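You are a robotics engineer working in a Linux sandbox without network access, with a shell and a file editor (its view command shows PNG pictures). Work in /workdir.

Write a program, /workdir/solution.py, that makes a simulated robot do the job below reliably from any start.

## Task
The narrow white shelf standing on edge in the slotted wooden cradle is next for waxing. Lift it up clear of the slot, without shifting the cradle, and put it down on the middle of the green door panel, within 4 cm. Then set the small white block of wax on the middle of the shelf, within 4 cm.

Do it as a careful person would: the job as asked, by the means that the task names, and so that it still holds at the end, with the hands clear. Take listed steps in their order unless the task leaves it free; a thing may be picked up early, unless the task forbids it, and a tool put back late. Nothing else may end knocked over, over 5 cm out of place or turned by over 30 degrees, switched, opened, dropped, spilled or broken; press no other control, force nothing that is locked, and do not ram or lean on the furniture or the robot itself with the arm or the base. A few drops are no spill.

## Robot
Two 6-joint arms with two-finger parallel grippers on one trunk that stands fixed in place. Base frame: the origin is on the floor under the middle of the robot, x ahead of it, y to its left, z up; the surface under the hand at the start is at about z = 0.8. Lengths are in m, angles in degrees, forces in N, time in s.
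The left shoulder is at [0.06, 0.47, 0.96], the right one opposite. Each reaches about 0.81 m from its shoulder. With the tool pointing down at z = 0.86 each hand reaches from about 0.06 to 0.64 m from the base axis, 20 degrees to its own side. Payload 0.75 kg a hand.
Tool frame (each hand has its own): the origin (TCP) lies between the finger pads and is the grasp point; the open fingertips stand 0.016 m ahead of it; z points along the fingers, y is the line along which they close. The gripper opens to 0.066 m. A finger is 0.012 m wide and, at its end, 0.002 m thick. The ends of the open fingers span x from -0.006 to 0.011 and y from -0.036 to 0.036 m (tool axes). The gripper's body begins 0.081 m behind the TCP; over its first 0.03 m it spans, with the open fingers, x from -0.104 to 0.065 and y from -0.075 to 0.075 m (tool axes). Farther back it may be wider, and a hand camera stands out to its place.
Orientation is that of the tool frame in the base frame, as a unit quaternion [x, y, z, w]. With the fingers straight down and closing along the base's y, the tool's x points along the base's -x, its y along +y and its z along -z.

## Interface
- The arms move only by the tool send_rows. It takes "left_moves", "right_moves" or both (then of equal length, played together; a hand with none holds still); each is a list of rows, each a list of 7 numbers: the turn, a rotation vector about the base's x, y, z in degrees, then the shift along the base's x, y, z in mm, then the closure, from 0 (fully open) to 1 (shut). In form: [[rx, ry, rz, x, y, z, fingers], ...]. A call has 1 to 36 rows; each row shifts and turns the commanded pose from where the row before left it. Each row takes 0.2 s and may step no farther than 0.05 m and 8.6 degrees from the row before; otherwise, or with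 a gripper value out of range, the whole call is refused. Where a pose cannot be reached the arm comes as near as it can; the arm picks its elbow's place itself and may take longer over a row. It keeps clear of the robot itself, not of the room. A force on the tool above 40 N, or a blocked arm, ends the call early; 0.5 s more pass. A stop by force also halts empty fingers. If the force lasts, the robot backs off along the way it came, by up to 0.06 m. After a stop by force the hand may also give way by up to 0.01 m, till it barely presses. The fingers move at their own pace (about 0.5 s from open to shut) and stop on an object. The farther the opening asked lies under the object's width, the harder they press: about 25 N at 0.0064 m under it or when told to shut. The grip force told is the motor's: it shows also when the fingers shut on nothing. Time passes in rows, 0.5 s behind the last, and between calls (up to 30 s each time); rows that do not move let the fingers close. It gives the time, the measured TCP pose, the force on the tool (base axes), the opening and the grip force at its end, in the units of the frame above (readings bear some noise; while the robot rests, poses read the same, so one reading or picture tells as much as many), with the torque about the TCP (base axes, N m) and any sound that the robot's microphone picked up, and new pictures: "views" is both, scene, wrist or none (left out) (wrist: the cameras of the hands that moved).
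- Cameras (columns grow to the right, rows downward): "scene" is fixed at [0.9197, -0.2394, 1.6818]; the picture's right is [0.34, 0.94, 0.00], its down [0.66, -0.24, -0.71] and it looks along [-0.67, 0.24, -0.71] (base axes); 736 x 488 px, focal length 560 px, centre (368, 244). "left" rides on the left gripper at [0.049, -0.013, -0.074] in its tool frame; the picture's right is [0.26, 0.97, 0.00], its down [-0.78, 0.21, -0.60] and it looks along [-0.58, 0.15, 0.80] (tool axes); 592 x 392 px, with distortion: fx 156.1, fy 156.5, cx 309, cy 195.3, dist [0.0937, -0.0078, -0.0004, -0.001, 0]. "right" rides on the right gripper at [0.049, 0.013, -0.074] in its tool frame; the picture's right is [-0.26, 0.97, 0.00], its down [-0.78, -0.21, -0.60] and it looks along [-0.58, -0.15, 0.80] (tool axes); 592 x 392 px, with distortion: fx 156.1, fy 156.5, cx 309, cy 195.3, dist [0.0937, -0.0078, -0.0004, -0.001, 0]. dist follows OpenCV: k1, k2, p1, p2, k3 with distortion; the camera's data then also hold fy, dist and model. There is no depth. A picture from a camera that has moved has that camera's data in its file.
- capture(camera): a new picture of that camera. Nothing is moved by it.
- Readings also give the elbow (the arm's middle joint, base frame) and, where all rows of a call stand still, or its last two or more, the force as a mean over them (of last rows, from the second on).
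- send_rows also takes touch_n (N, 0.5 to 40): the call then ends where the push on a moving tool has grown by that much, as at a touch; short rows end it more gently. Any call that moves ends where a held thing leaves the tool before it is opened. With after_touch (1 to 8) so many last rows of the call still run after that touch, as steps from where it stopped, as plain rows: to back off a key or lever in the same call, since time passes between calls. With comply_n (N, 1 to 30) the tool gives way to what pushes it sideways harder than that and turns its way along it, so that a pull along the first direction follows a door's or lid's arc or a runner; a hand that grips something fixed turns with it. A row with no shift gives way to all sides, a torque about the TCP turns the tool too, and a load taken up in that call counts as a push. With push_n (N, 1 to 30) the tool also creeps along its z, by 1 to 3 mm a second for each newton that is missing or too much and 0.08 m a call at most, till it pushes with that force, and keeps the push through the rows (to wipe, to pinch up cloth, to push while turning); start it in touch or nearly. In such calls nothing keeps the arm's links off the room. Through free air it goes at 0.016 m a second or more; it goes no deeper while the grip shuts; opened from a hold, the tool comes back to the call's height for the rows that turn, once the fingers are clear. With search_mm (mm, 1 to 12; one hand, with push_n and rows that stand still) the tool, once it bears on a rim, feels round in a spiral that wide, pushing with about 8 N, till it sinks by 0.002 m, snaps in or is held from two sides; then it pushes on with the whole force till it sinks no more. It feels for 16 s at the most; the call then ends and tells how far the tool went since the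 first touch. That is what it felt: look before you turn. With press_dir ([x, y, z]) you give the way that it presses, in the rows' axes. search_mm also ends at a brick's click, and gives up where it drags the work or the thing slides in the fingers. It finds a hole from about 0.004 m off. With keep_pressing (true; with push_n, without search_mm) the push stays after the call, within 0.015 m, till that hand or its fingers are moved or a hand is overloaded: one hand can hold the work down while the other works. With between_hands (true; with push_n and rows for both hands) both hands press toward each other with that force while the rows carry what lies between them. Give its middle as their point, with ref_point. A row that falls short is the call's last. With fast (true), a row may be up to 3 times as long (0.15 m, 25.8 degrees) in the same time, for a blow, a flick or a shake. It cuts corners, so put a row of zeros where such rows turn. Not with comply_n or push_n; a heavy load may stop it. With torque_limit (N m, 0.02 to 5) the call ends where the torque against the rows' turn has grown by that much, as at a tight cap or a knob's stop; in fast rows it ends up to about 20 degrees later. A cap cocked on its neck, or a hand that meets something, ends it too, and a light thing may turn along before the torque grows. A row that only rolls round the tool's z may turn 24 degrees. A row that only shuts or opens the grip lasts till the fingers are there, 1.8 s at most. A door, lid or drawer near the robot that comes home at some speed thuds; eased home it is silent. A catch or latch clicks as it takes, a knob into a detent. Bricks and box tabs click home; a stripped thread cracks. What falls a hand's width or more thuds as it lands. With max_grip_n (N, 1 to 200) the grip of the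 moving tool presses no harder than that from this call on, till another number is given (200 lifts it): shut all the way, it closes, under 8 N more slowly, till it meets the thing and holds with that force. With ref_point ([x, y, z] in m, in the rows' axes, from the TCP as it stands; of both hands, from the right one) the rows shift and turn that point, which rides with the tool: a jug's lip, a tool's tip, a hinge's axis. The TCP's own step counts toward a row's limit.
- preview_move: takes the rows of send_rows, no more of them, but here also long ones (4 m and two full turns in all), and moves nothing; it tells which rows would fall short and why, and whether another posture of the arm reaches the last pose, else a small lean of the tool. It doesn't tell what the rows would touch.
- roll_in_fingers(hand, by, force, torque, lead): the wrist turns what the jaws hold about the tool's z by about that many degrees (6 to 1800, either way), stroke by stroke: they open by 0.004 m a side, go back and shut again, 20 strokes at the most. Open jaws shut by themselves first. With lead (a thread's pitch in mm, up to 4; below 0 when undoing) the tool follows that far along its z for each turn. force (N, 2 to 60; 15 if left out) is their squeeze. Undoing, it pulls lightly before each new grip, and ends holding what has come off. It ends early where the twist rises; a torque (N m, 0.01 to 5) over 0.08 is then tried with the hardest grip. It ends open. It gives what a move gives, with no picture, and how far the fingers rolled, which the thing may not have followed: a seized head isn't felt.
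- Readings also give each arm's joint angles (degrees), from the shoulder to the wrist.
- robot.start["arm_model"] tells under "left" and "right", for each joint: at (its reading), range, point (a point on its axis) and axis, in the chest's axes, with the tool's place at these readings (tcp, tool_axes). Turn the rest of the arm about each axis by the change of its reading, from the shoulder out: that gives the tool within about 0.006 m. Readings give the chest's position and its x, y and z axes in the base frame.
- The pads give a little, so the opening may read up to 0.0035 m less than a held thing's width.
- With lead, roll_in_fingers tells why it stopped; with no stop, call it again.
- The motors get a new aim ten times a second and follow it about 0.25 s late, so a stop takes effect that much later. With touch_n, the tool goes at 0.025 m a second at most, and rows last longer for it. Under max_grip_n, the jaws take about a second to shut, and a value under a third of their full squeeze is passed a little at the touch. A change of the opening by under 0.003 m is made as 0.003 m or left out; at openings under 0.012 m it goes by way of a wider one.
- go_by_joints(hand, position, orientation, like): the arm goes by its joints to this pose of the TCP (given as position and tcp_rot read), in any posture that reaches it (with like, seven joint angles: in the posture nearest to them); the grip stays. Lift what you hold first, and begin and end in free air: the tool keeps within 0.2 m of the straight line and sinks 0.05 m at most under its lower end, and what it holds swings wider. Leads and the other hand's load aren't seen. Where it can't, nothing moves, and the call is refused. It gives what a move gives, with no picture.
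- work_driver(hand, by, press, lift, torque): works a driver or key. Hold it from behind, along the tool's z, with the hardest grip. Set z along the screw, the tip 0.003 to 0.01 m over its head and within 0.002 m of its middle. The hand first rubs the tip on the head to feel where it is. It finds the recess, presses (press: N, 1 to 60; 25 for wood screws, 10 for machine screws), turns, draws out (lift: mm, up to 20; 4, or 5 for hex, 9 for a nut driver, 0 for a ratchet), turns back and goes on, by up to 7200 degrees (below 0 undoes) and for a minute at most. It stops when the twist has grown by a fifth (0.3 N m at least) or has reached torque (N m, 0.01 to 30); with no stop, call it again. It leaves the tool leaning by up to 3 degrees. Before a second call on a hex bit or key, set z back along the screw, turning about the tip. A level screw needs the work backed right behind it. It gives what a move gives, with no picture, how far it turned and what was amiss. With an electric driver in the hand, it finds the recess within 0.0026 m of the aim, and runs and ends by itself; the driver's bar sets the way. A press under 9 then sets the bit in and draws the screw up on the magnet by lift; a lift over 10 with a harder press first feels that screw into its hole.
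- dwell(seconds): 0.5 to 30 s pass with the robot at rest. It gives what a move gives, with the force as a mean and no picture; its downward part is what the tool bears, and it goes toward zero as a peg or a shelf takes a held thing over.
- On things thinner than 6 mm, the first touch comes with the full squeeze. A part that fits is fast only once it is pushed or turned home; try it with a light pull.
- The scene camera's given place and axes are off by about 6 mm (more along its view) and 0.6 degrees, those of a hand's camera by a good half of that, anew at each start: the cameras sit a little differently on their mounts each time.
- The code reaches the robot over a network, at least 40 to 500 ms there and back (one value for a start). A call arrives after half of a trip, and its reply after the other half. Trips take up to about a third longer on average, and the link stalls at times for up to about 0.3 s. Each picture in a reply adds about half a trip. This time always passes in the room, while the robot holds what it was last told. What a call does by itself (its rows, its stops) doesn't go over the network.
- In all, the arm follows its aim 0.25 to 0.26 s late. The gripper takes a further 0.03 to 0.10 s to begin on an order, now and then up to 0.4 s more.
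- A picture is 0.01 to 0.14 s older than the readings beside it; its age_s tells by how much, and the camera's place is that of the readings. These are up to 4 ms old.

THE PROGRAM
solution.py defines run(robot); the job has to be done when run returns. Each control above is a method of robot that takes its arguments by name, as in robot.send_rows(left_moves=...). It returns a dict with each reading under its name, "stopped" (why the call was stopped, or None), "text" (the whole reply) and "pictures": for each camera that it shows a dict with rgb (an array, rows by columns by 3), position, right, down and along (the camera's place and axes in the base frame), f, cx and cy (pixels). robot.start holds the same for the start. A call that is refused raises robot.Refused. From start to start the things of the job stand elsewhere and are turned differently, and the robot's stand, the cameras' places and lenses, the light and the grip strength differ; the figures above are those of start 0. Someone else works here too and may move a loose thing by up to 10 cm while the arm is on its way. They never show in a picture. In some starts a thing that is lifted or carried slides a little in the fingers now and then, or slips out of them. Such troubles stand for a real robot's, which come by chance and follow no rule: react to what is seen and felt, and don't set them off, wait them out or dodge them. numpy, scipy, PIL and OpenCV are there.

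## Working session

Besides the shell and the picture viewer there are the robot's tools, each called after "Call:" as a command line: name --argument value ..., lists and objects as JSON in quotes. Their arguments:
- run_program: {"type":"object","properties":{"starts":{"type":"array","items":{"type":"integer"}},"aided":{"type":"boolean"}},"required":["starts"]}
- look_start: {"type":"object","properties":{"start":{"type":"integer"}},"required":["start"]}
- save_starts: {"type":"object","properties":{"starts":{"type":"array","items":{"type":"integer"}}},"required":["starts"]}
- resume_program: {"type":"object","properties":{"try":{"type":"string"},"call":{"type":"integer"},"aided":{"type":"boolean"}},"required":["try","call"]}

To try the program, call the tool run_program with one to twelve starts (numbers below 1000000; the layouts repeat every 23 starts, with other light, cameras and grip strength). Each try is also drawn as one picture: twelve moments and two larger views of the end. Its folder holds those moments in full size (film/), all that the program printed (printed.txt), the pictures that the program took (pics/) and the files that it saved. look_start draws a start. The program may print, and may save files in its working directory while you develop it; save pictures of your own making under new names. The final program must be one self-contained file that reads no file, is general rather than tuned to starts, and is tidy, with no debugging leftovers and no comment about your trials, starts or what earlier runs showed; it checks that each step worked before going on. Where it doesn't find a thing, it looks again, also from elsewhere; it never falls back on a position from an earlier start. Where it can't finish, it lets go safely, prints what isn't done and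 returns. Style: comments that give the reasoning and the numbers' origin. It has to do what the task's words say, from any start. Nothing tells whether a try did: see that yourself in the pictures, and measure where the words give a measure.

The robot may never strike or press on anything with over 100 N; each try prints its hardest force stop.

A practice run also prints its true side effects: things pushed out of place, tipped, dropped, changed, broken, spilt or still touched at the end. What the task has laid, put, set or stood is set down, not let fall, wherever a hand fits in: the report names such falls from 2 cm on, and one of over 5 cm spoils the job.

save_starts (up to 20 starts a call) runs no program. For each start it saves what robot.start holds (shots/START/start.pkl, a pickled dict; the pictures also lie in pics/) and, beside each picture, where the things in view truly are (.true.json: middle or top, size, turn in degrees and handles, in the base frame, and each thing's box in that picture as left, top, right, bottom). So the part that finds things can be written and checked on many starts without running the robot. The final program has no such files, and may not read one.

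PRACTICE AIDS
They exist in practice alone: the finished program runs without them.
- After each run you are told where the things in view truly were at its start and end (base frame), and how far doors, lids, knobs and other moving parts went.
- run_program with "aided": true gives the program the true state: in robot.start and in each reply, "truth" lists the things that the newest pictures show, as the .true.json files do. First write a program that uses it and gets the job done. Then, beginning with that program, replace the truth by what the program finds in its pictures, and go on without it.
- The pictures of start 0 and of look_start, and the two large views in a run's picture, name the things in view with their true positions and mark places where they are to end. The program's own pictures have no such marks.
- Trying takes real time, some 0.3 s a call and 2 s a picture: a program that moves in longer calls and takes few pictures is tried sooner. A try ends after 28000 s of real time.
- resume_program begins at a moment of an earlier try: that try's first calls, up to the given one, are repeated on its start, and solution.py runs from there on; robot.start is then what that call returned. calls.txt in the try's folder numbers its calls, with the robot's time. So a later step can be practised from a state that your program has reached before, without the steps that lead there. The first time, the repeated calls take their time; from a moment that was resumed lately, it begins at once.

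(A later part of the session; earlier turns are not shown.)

View /workdir/runs/011_start26/film.png

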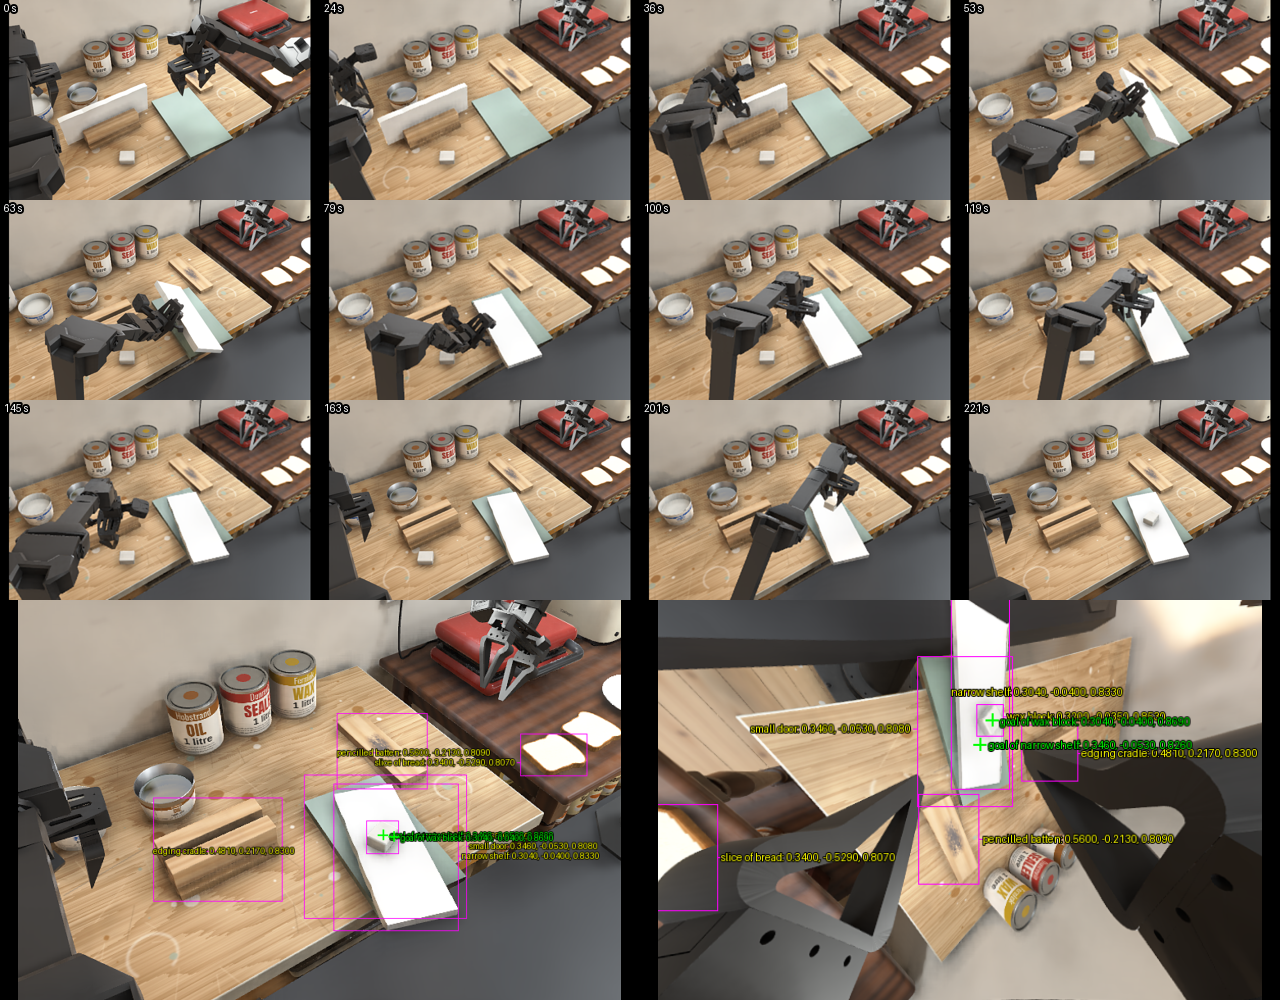

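```bash
cd /workdir; wc -l dev/main.py; cat dev/main.py | sed -n 1,420p
```

```text
1135 dev/main.py
"""Lifts the shelf out of its cradle, lays it on the green door panel and sets the wax block on it.

The hands truly lie some degrees from where they are read, and the force readings are mostly
friction. So every step is steered by sight: box models of the things are fitted to the edges in
the pictures, together with the error of each camera's pose.
Lengths are in m and angles in degrees; only the spreads of the fits are in mm.
"""
import itertools

import cv2
import numpy as np
from scipy.optimize import least_squares
from scipy.spatial.transform import Rotation

UP = np.array([0.0, 0.0, 1.0])
TABLE_Z = 0.8


# ---------------------------------------------------------------- geometry

def turn(vector):
    return Rotation.from_rotvec(vector, degrees=True).as_matrix()


def rotvec(matrix):
    return Rotation.from_matrix(matrix).as_rotvec(degrees=True)


def heading(angle):
    return turn(angle * UP)[:, 0]


def bearing(vector):
    return np.degrees(np.arctan2(vector[1], vector[0]))


def wrap(angle, period=360):
    return (angle + period / 2) % period - period / 2


def apart(a, b):
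    """Distance seen from above."""
    return np.linalg.norm((a - b)[:2])


def ramp(x, zero, one):
    return np.clip((x - zero) / (one - zero), 0.0, 1.0)


class Box:
    """A thing as a box; size is along the columns of axes. band is the width of a strip on its +y side."""

    def __init__(self, centre, axes, size, colour=None, band=None):
        self.centre = np.array(centre, float)
        self.axes = axes
        self.size = np.array(size, float)
        self.colour = colour
        self.band = band

    def at(self, centre, axes=None):
        return Box(centre, self.axes if axes is None else axes, self.size, self.colour, self.band)

    def moved(self, step):
        """Shifted by step[:3] (mm: lengthwise, across and up) and turned about its middle by step[3:]."""
        return self.at(self.centre + turn(self.yaw * UP) @ step[:3] / 1000, turn(step[3:]) @ self.axes)

    @property
    def yaw(self):
        return bearing(self.axes[:, 0])

    @property
    def extent(self):
        """Half its size along the base's axes."""
        return np.abs(self.axes) @ self.size / 2

    @property
    def top(self):
        return self.centre[2] + self.extent[2]

    def distance(self, points):
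        """How far the points are from the box; below 0 inside it."""
        beyond = np.abs((points - self.centre) @ self.axes) - self.size / 2
        return np.linalg.norm(np.maximum(beyond, 0), axis=-1) + np.minimum(beyond.max(-1), 0)

    def covers(self, points, margin):
        """Which of the points lie over or under this level box, widened by margin."""
        return (np.abs((points - self.centre) @ self.axes)[..., :2] < self.size[:2] / 2 + margin).all(-1)

    def hides(self, eye, points):
        """Which of the points lie behind this box as seen from eye (slab test)."""
        origin = (eye - self.centre) @ self.axes
        ray = (points - eye) @ self.axes + 1e-12
        a, b = (-self.size / 2 - origin) / ray, (self.size / 2 - origin) / ray
        enter, leave = np.minimum(a, b).max(-1), np.maximum(a, b).min(-1)
        return (enter < leave) & (enter < 1) & (leave > 0)

    def edge_points(self, spacing):
        """Points along the 12 edges in the box's axes, each with its piece of edge, the normals of the
        two faces that meet there, the way out of the box, whether it is on the band, and whether it is
        below the top of a block (thicker than the boards)."""
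        rows, unit = [], np.eye(3)
        for k, a, b in itertools.product(range(3), (-1, 1), (-1, 1)):
            first, second = a * unit[(k + 1) % 3], b * unit[(k + 2) % 3]
            count = max(1, round(self.size[k] / spacing))
            for s in (np.arange(count) + 0.5) / count - 0.5:
                point = (s * unit[k] + (first + second) / 2) * self.size
                rows.append((point, unit[k] * self.size[k] / count, first, second))
        points, along, first, second = np.swapaxes(np.array(rows), 0, 1)
        outward = first + second
        banded = (outward[:, 1] > 0) & (self.band is not None)
        if self.band is not None:
            points[banded] = points[banded] * [1, 1, self.band / self.size[2]] + [0, 0.002, 0]
            outward[banded, 1] = 0
        return points, along, first, second, outward, banded, (outward[:, 2] <= 0) & (self.size[2] > 0.02)


# The things' sizes. The shelf's upper edge carries a strip that is 2 mm high and wider than the
# board; it is what a hand sees from above. The cradle's slot holds the shelf 18 mm over the table.
LEVEL = np.eye(3)
BOARD = Box([0, 0, TABLE_Z + 0.008], LEVEL, [0.32, 0.12, 0.016], "white")
STANDING = Box([0, 0, TABLE_Z + 0.078], turn([90, 0, 0]), BOARD.size, "white", band=0.0215)
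DOOR = Box([0, 0, TABLE_Z + 0.008], LEVEL, [0.296, 0.176, 0.016], "green")
# The wax is 50 x 40 x 25 mm, but with its rounded edges it looks this large.
WAX_SIZE = np.array([0.0475, 0.0375, 0.024])
# The plate that the arms stand on ends 0.18 m ahead and is 3 cm higher than the table.
PLATE = Box([-0.02, 0, TABLE_Z - 0.02], LEVEL, [0.4, 1.4, 0.1])
# The part of the table that is searched: corners (x, y).
BENCH = np.array([0.19, -0.4]), np.array([0.66, 0.55])


def cradle_of(shelf):
    """The cradle under a standing shelf: its cheeks and its wider foot."""
    axes, middle = turn(shelf.yaw * UP), shelf.centre[:2]
    return [Box([*middle, TABLE_Z + 0.03], axes, [0.2, 0.08, 0.06]),
            Box([*middle, TABLE_Z + 0.009], axes, [0.2, 0.12, 0.018])]


# ---------------------------------------------------------------- sight

class Drift:
    """How far a camera or hand truly is from where it is read: a shift (mm) and a turn."""

    def __init__(self, mm, degrees):
        self.spread = np.repeat([float(mm), float(degrees)], 3)
        self.set(np.zeros(6))

    def set(self, value):
        self.value, self.shift, self.twist = value, value[:3] / 1000, turn(value[3:])

    def settle(self):
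        """Keeps it as it is from now on, so that a half-hidden thing can't pull it away."""
        self.spread = np.zeros(6)

    @property
    def settled(self):
        return not self.spread.any()


class View:
    """A picture with its camera. screens are boxes round the arms that may be in the way.
    For a hand's camera, tool is the hand's pose as read."""

    def __init__(self, picture, drift, screens=(), tool=None):
        self.drift, self.screens = drift, screens
        self.told_eye = np.array(picture["position"], float)
        self.told_axes = np.column_stack([picture[key] for key in ("right", "down", "along")])
        self.focal = np.array([picture["f"], picture.get("fy", picture["f"])])
        self.middle = np.array([picture["cx"], picture["cy"]]) - 0.5
        self.dist = picture.get("dist", np.zeros(5))
        self.pivot, self.fingers = self.told_eye, []
        if tool is not None:
            # A hand errs mostly by a turn about its TCP. Its open fingers are two blocks in the
            # camera's axes, from 3 mm inside their pads outward and from just past their tips back.
            self.pivot, axes = tool
            self.fingers = [Box((self.pivot + axes @ [-0.044, side, -0.042] - self.told_eye) @ self.told_axes,
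                                self.told_axes.T @ axes, [0.112, 0.12, 0.12]) for side in (-0.09, 0.09)]

        # Colours are taken as logarithms and relative to the table's wood, which cancels the
        # camera's exposure and cast. White is about 0.4 cooler than wood, the door also greener.
        self.rgb = picture["rgb"].astype(np.float32)
        self.sharp = cv2.GaussianBlur(self.rgb, (0, 0), 0.6)
        red, green, blue = np.moveaxis(np.log(cv2.GaussianBlur(self.rgb, (0, 0), 0.9) + 8), 2, 0)
        tint = np.dstack([(red + green + blue) / 3, red - blue, green - (red + blue) / 2])
        self.light, warm, green = np.moveaxis(tint - self.wood(tint), 2, 0)
        greenish = ramp(green - 0.09 * warm, 0.02, 0.06)
        self.maps = {"white": ramp(warm, -0.05, -0.35) * (1 - greenish) * ramp(self.light, -0.7, -0.3),
                     "green": ramp(warm, -0.15, -0.4) * greenish * ramp(self.light, -1.3, -0.9)}

    def wood(self, tint):
        """The tint of the table: of what lies in its plane, the warmest part that isn't dark."""
        x, y = np.mgrid[0.22:0.7:0.005, -0.4:0.6:0.005]
        pixels, inside = self.project(np.stack([x, y, np.full_like(x, TABLE_Z)], -1))
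        pixels = np.unique(pixels[inside] // 8, axis=0) * 8 + 4   # so that far parts count no more than they show
        tint = sample(tint, pixels) if inside.any() else tint.reshape(-1, 3)
        tint = tint[tint[:, 0] > np.percentile(tint[:, 0], 90) - 0.7]
        return np.median(tint[tint[:, 1] > np.percentile(tint[:, 1], 80) - 0.15], 0)

    @property
    def eye(self):
        return self.pivot + self.drift.shift + self.drift.twist @ (self.told_eye - self.pivot)

    def local(self, points):
        return (points - self.eye) @ (self.drift.twist @ self.told_axes)

    def pixels(self, points):
        local = self.local(points)
        flat = local[..., :2] / np.maximum(local[..., 2:], 1e-3)
        r2 = np.minimum((flat ** 2).sum(-1, keepdims=True), 6.0)   # the lens model folds back beyond this
        k1, k2, p1, p2, _ = self.dist
        x, y = flat[..., :1], flat[..., 1:]
        bent = flat * (1 + k1 * r2 + k2 * r2 ** 2) + 2 * (p1 * y + p2 * x) * flat + r2 * np.array([p2, p1])
        return bent * self.focal + self.middle

    def project(self, points):
        """The points' pixels, and which of them are in the picture and not behind the robot."""
        local, pixels = self.local(points), self.pixels(points)
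        limit = np.array(self.rgb.shape[1::-1]) - 4
        inside = (local[..., 2] > 0.01) & (pixels > 3).all(-1) & (pixels < limit).all(-1)
        for finger in self.fingers:
            inside &= ~finger.hides(np.zeros(3), local)
        for screen in self.screens:
            inside &= ~screen.hides(self.eye, points)
        return pixels, inside

    def mark_plain(self, board):
        """Marks a lying board's top as a plain ground: any edge in it belongs to a thing on it."""
        corners = np.array([[-1, -1, 1], [1, -1, 1], [1, 1, 1], [-1, 1, 1]]) * (board.size / 2 - [0.007, 0.007, 0])
        rim = np.linspace(corners, np.roll(corners, -1, 0), 10, axis=1).reshape(-1, 3)
        pixels = np.clip(self.pixels(board.centre + rim @ board.axes.T), -2000, 2000).astype(np.int32)
        self.maps["plain"] = cv2.fillPoly(np.zeros_like(self.light), [pixels], 1.0)

    def outline(self, centres, axes, shape, hidden_by):
        """For edge points (shape) of boxes at these poses: their pixels, outward normals, lengths in
        pixels (0 where unseen), whether they are on the rim, where the colour has to change, and
        whether they are low on a block, whose shaded sides may take on the colour of the wood."""
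        points, along, first, second, outward = [x @ np.swapaxes(axes, -1, -2) for x in shape[:5]]
        points = points + centres[..., None, :]
        sight = self.eye - points
        faces = (first * sight).sum(-1) > 0, (second * sight).sum(-1) > 0
        pixels, seen = self.project(points)
        seen &= faces[0] | faces[1]
        for other in hidden_by:
            seen &= ~other.hides(self.eye, points)
        tangent = (self.pixels(points + 0.1 * along) - pixels) * 10
        length = np.linalg.norm(tangent, axis=-1) + 1e-9
        normal = np.stack([tangent[..., 1], -tangent[..., 0]], -1) / length[..., None]
        outward = self.pixels(points + 1e-3 * outward) - pixels
        normal *= np.where((normal * outward).sum(-1) < 0, -1, 1)[..., None]
        return pixels, normal, length * seen, (faces[0] != faces[1]) | shape[5], shape[6]

    def step(self, colour, inner, outer):
        """How clearly an edge with this colour inside runs between the pixels, up to 1.
        On a plain ground, white on white, only the brightness changes."""
        within, beyond = sample(self.maps[colour], inner), sample(self.maps[colour], outer)
        return self.crease(inner, outer) * within * beyond if colour == "plain" else within - beyond

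    def crease(self, inner, outer):
        """How clearly the brightness changes between the pixels, up to 1; the dark robot doesn't count."""
        a, b = sample(self.light, inner), sample(self.light, outer)
        return ramp(np.abs(a - b), 0.02, 0.2) * ramp(np.minimum(a, b), -1.2, -0.8)


def sample(image, pixels):
    flat = pixels.reshape(-1, 2).astype(np.float32)
    count = len(flat)
    flat = np.resize(flat, (count // 1024 + 1, 1024, 2))   # remap takes at most 32767 a side
    values = cv2.remap(np.ascontiguousarray(image, np.float32), flat, None, cv2.INTER_LINEAR,
                       borderMode=cv2.BORDER_REPLICATE)
    return values.reshape(-1, *image.shape[2:])[:count].reshape(*pixels.shape[:-1], *image.shape[2:])


def edge_scores(view, box, centres, axes, gap, hidden_by):
    """For each pose: how many pixels of the box's edges show (felt up to gap pixels to either side),
    and how many are in view. The shaded edges inside the rim tell a block from a spot of paint."""
    shape = box.edge_points(max(box.size.max() / 16, 0.012))
    scores = []
    for i in range(0, len(centres), 2000):
        pixels, normal, length, rim, low = view.outline(centres[i:i + 2000], axes[i:i + 2000], shape, hidden_by)
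        step = sum(view.step(box.colour, pixels - g * normal, pixels + g * normal) for g in (gap / 2, gap)) / 2
        inner, outer = pixels - gap / 2 * normal, pixels + gap / 2 * normal
        crease = view.crease(inner, outer)
        coloured = np.maximum(sample(view.maps[box.colour], inner), sample(view.maps[box.colour], outer))
        if box.colour != "plain":
            step = np.where(rim, step, np.maximum(np.abs(step), crease * coloured))
            step = np.where(low, np.maximum(step, 0.6 * crease), step)
        scores.append([(length * step).sum(1), length.sum(1)])
    return np.concatenate(scores, axis=1)


def likeness(views, box, hidden_by=()):
    """The share of the box's edges that the views show; a box that is mostly out of sight counts low."""
    shown, seen = sum(edge_scores(v, box, box.centre[None], box.axes[None], 4, hidden_by)[:, 0] for v in views)
    return shown / (seen + 30)


def search(view, box, window, step, yaws, hidden_by=(), keep=1, allowed=None):
    """Tries the box at a grid of places and turns about the vertical; gives the best distinct poses."""
    low, high = window
    x, y = np.mgrid[low[0]:high[0]:step, low[1]:high[1]:step]
    centres = np.column_stack([x.ravel(), y.ravel(), np.full(x.size, box.centre[2])])
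    # Only places where the middle of its top has the colour, or is covered, are worth trying.
    tops = centres + UP * box.extent[2]
    pixels, inside = view.project(tops)
    likely = inside & (sample(cv2.dilate(view.maps[box.colour], np.ones((5, 5))), pixels) > 0.4)
    for other in [*hidden_by, *view.screens]:
        likely |= other.hides(view.eye, tops) & (box.size[0] > 0.1)
    if allowed is not None:
        likely &= allowed(centres)
    centres = centres[likely]
    if not len(centres):
        return []
    gap = np.clip(step * view.focal[0] / np.median(np.linalg.norm(centres - view.eye, axis=1)), 3, 16)
    axes = np.tile(turn(np.outer(yaws, UP)) @ box.axes, (len(centres), 1, 1))
    centres = np.repeat(centres, len(yaws), 0)
    scores = edge_scores(view, box, centres, axes, gap, hidden_by)[0]
    found = []
    while len(found) < keep and scores.max() > 10:
        best = scores.argmax()
        found.append(box.at(centres[best], axes[best]))
        scores[np.linalg.norm(centres - centres[best], axis=1) < 0.03] = 0
    return found


def match_edges(view, box, reach, hidden_by):
    """Looks up to reach pixels to either side of the box's edges for the true ones. A wide reach
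    trusts only the change of colour at the rim; a narrow one takes the sharpest step at any edge."""
    shape = box.edge_points(0.005)
    pixels, normal, length, rim, low = view.outline(box.centre, box.axes, shape, hidden_by)
    use = (length > 0) & (rim & ~low | (reach <= 3))
    points, pixels, normal, length = shape[0][use], pixels[use], normal[use], length[use]
    if not use.any():
        return points, pixels, normal, length, length
    offsets = np.arange(-reach, reach + 0.1, 0.5)
    across = normal[:, None]
    line = pixels[:, None] + offsets[:, None] * across
    step = view.step(box.colour, line - 2 * across, line + 2 * across)
    if reach > 3:
        strength, least = step * (1 - 0.4 * (offsets / reach) ** 2), 0.15
    else:
        contrast = np.linalg.norm(sample(view.sharp, line - 0.7 * across) - sample(view.sharp, line + 0.7 * across), axis=-1)
        coloured = sample(view.maps[box.colour], line - 2 * across) > 0.3
        contrast *= np.where((rim & ~shape[5])[use, None], ramp(step, 0.03, 0.15), coloured)
        strength, least = contrast, 8.0   # grey levels; the grain stays below
    best = np.clip(strength.argmax(1), 1, len(offsets) - 2)
    before, peak, after = (strength[np.arange(len(best)), best + k] for k in (-1, 0, 1))
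    good = (peak > least) & (peak >= np.maximum(before, after))
    offset = offsets[best] + 0.25 * (after - before) / np.maximum(2 * peak - before - after, 1e-6)
    # A match is as sure as its reach allows, and no surer than the things are true to a box: 1 mm.
    rough = 0.001 * view.focal[0] / view.local(box.centre + points @ box.axes.T)[:, 2]
    doubt = np.hypot(max(0.6, reach / 4), rough)
    # Neighbours err alike, so 30 pixels of edge count as one measurement.
    weight = np.sqrt(np.minimum(length / 30, 1))
    return points[good], (pixels + offset[:, None] * normal)[good], normal[good], weight[good], doubt[good]


WIDE, NARROW = (20, 14, 9, 6, 4, 2.5, 2.5), (8, 5, 3, 2.5)
# How far a fit may move a thing (see Box.moved).
IN_HAND, ON_TABLE, SIDEWAYS, FIXED = [12, 12, 12, 4, 4, 4], [30, 30, 0, 0, 0, 15], [0, 30, 0, 0, 0, 15], [0] * 6


def fit(views, boxes, spreads, reaches, hidden_by=(), with_drifts=True):
    """Moves the boxes (by about their spreads) and the views' drifts till the edges agree."""
    drifts = list(dict.fromkeys(view.drift for view in views)) if with_drifts else []
    spread = np.concatenate([drift.spread for drift in drifts] + list(spreads)).astype(float)
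    state = np.concatenate([drift.value for drift in drifts] + [np.zeros(6)] * len(boxes))
    free = spread > 0
    if not free.any():
        return boxes

    def apply(values):
        state[free] = values
        parts = state.reshape(-1, 6).copy()
        for drift, part in zip(drifts, parts):
            drift.set(part)
        return [box.moved(part) for box, part in zip(boxes, parts[len(drifts):])]

    def residuals(values):
        moved = apply(values)
        out = [values / spread[free]]
        for view, k, (points, pixels, normal, weight, doubt) in matches:
            miss = ((view.pixels(moved[k].centre + points @ moved[k].axes.T) - pixels) * normal).sum(1) / doubt
            out.append(1.5 * weight * np.sign(miss) * np.sqrt(np.log1p(miss ** 2)))   # Cauchy loss
        return np.concatenate(out)

    now = boxes
    for reach in reaches:
        matches = [(view, k, match_edges(view, box, reach, [*hidden_by, *now[:k], *now[k + 1:]]))
                   for view in views for k, box in enumerate(now)]
        now = apply(least_squares(residuals, state[free], x_scale=np.minimum(spread[free], 5), max_nfev=8).x)
    return now


def find(views, box, window, step, yaws, hidden_by=(), allowed=None, spread=ON_TABLE):
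    """Searches each view for the box; gives the place that all views together bear out best, and its likeness."""
    best, best_likeness = None, 0.0
    for view in views:
        for guess in search(view, box, window, step, yaws, hidden_by, 4, allowed):
            found, = fit(views, [guess], [spread], NARROW, hidden_by, with_drifts=False)
            score = likeness(views, found, hidden_by)
            if score > best_likeness:
                best, best_likeness = found, score
    return best, best_likeness


def find_anew(views, *what, **how):
    """find for a hand's first look from a new posture. Its camera may point 8 degrees higher or lower than
    read, and things then seem too large or small for their place; so it searches for that angle too."""
    drift, tries = views[0].drift, []
    for pitch in range(-9, 10, 3):
        drift.set(np.concatenate([np.zeros(3), pitch * views[0].told_axes[:, 0]]))
        found, score = find(views, *what, **how)
        tries.append((score - 0.001 * pitch ** 2, drift.value, found, score))   # small angles are likelier
    _, value, found, score = max(tries, key=lambda one: one[0])
    drift.set(value)
    return found, score


def around(point, radius):
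    return point[:2] - radius, point[:2] + radius
```

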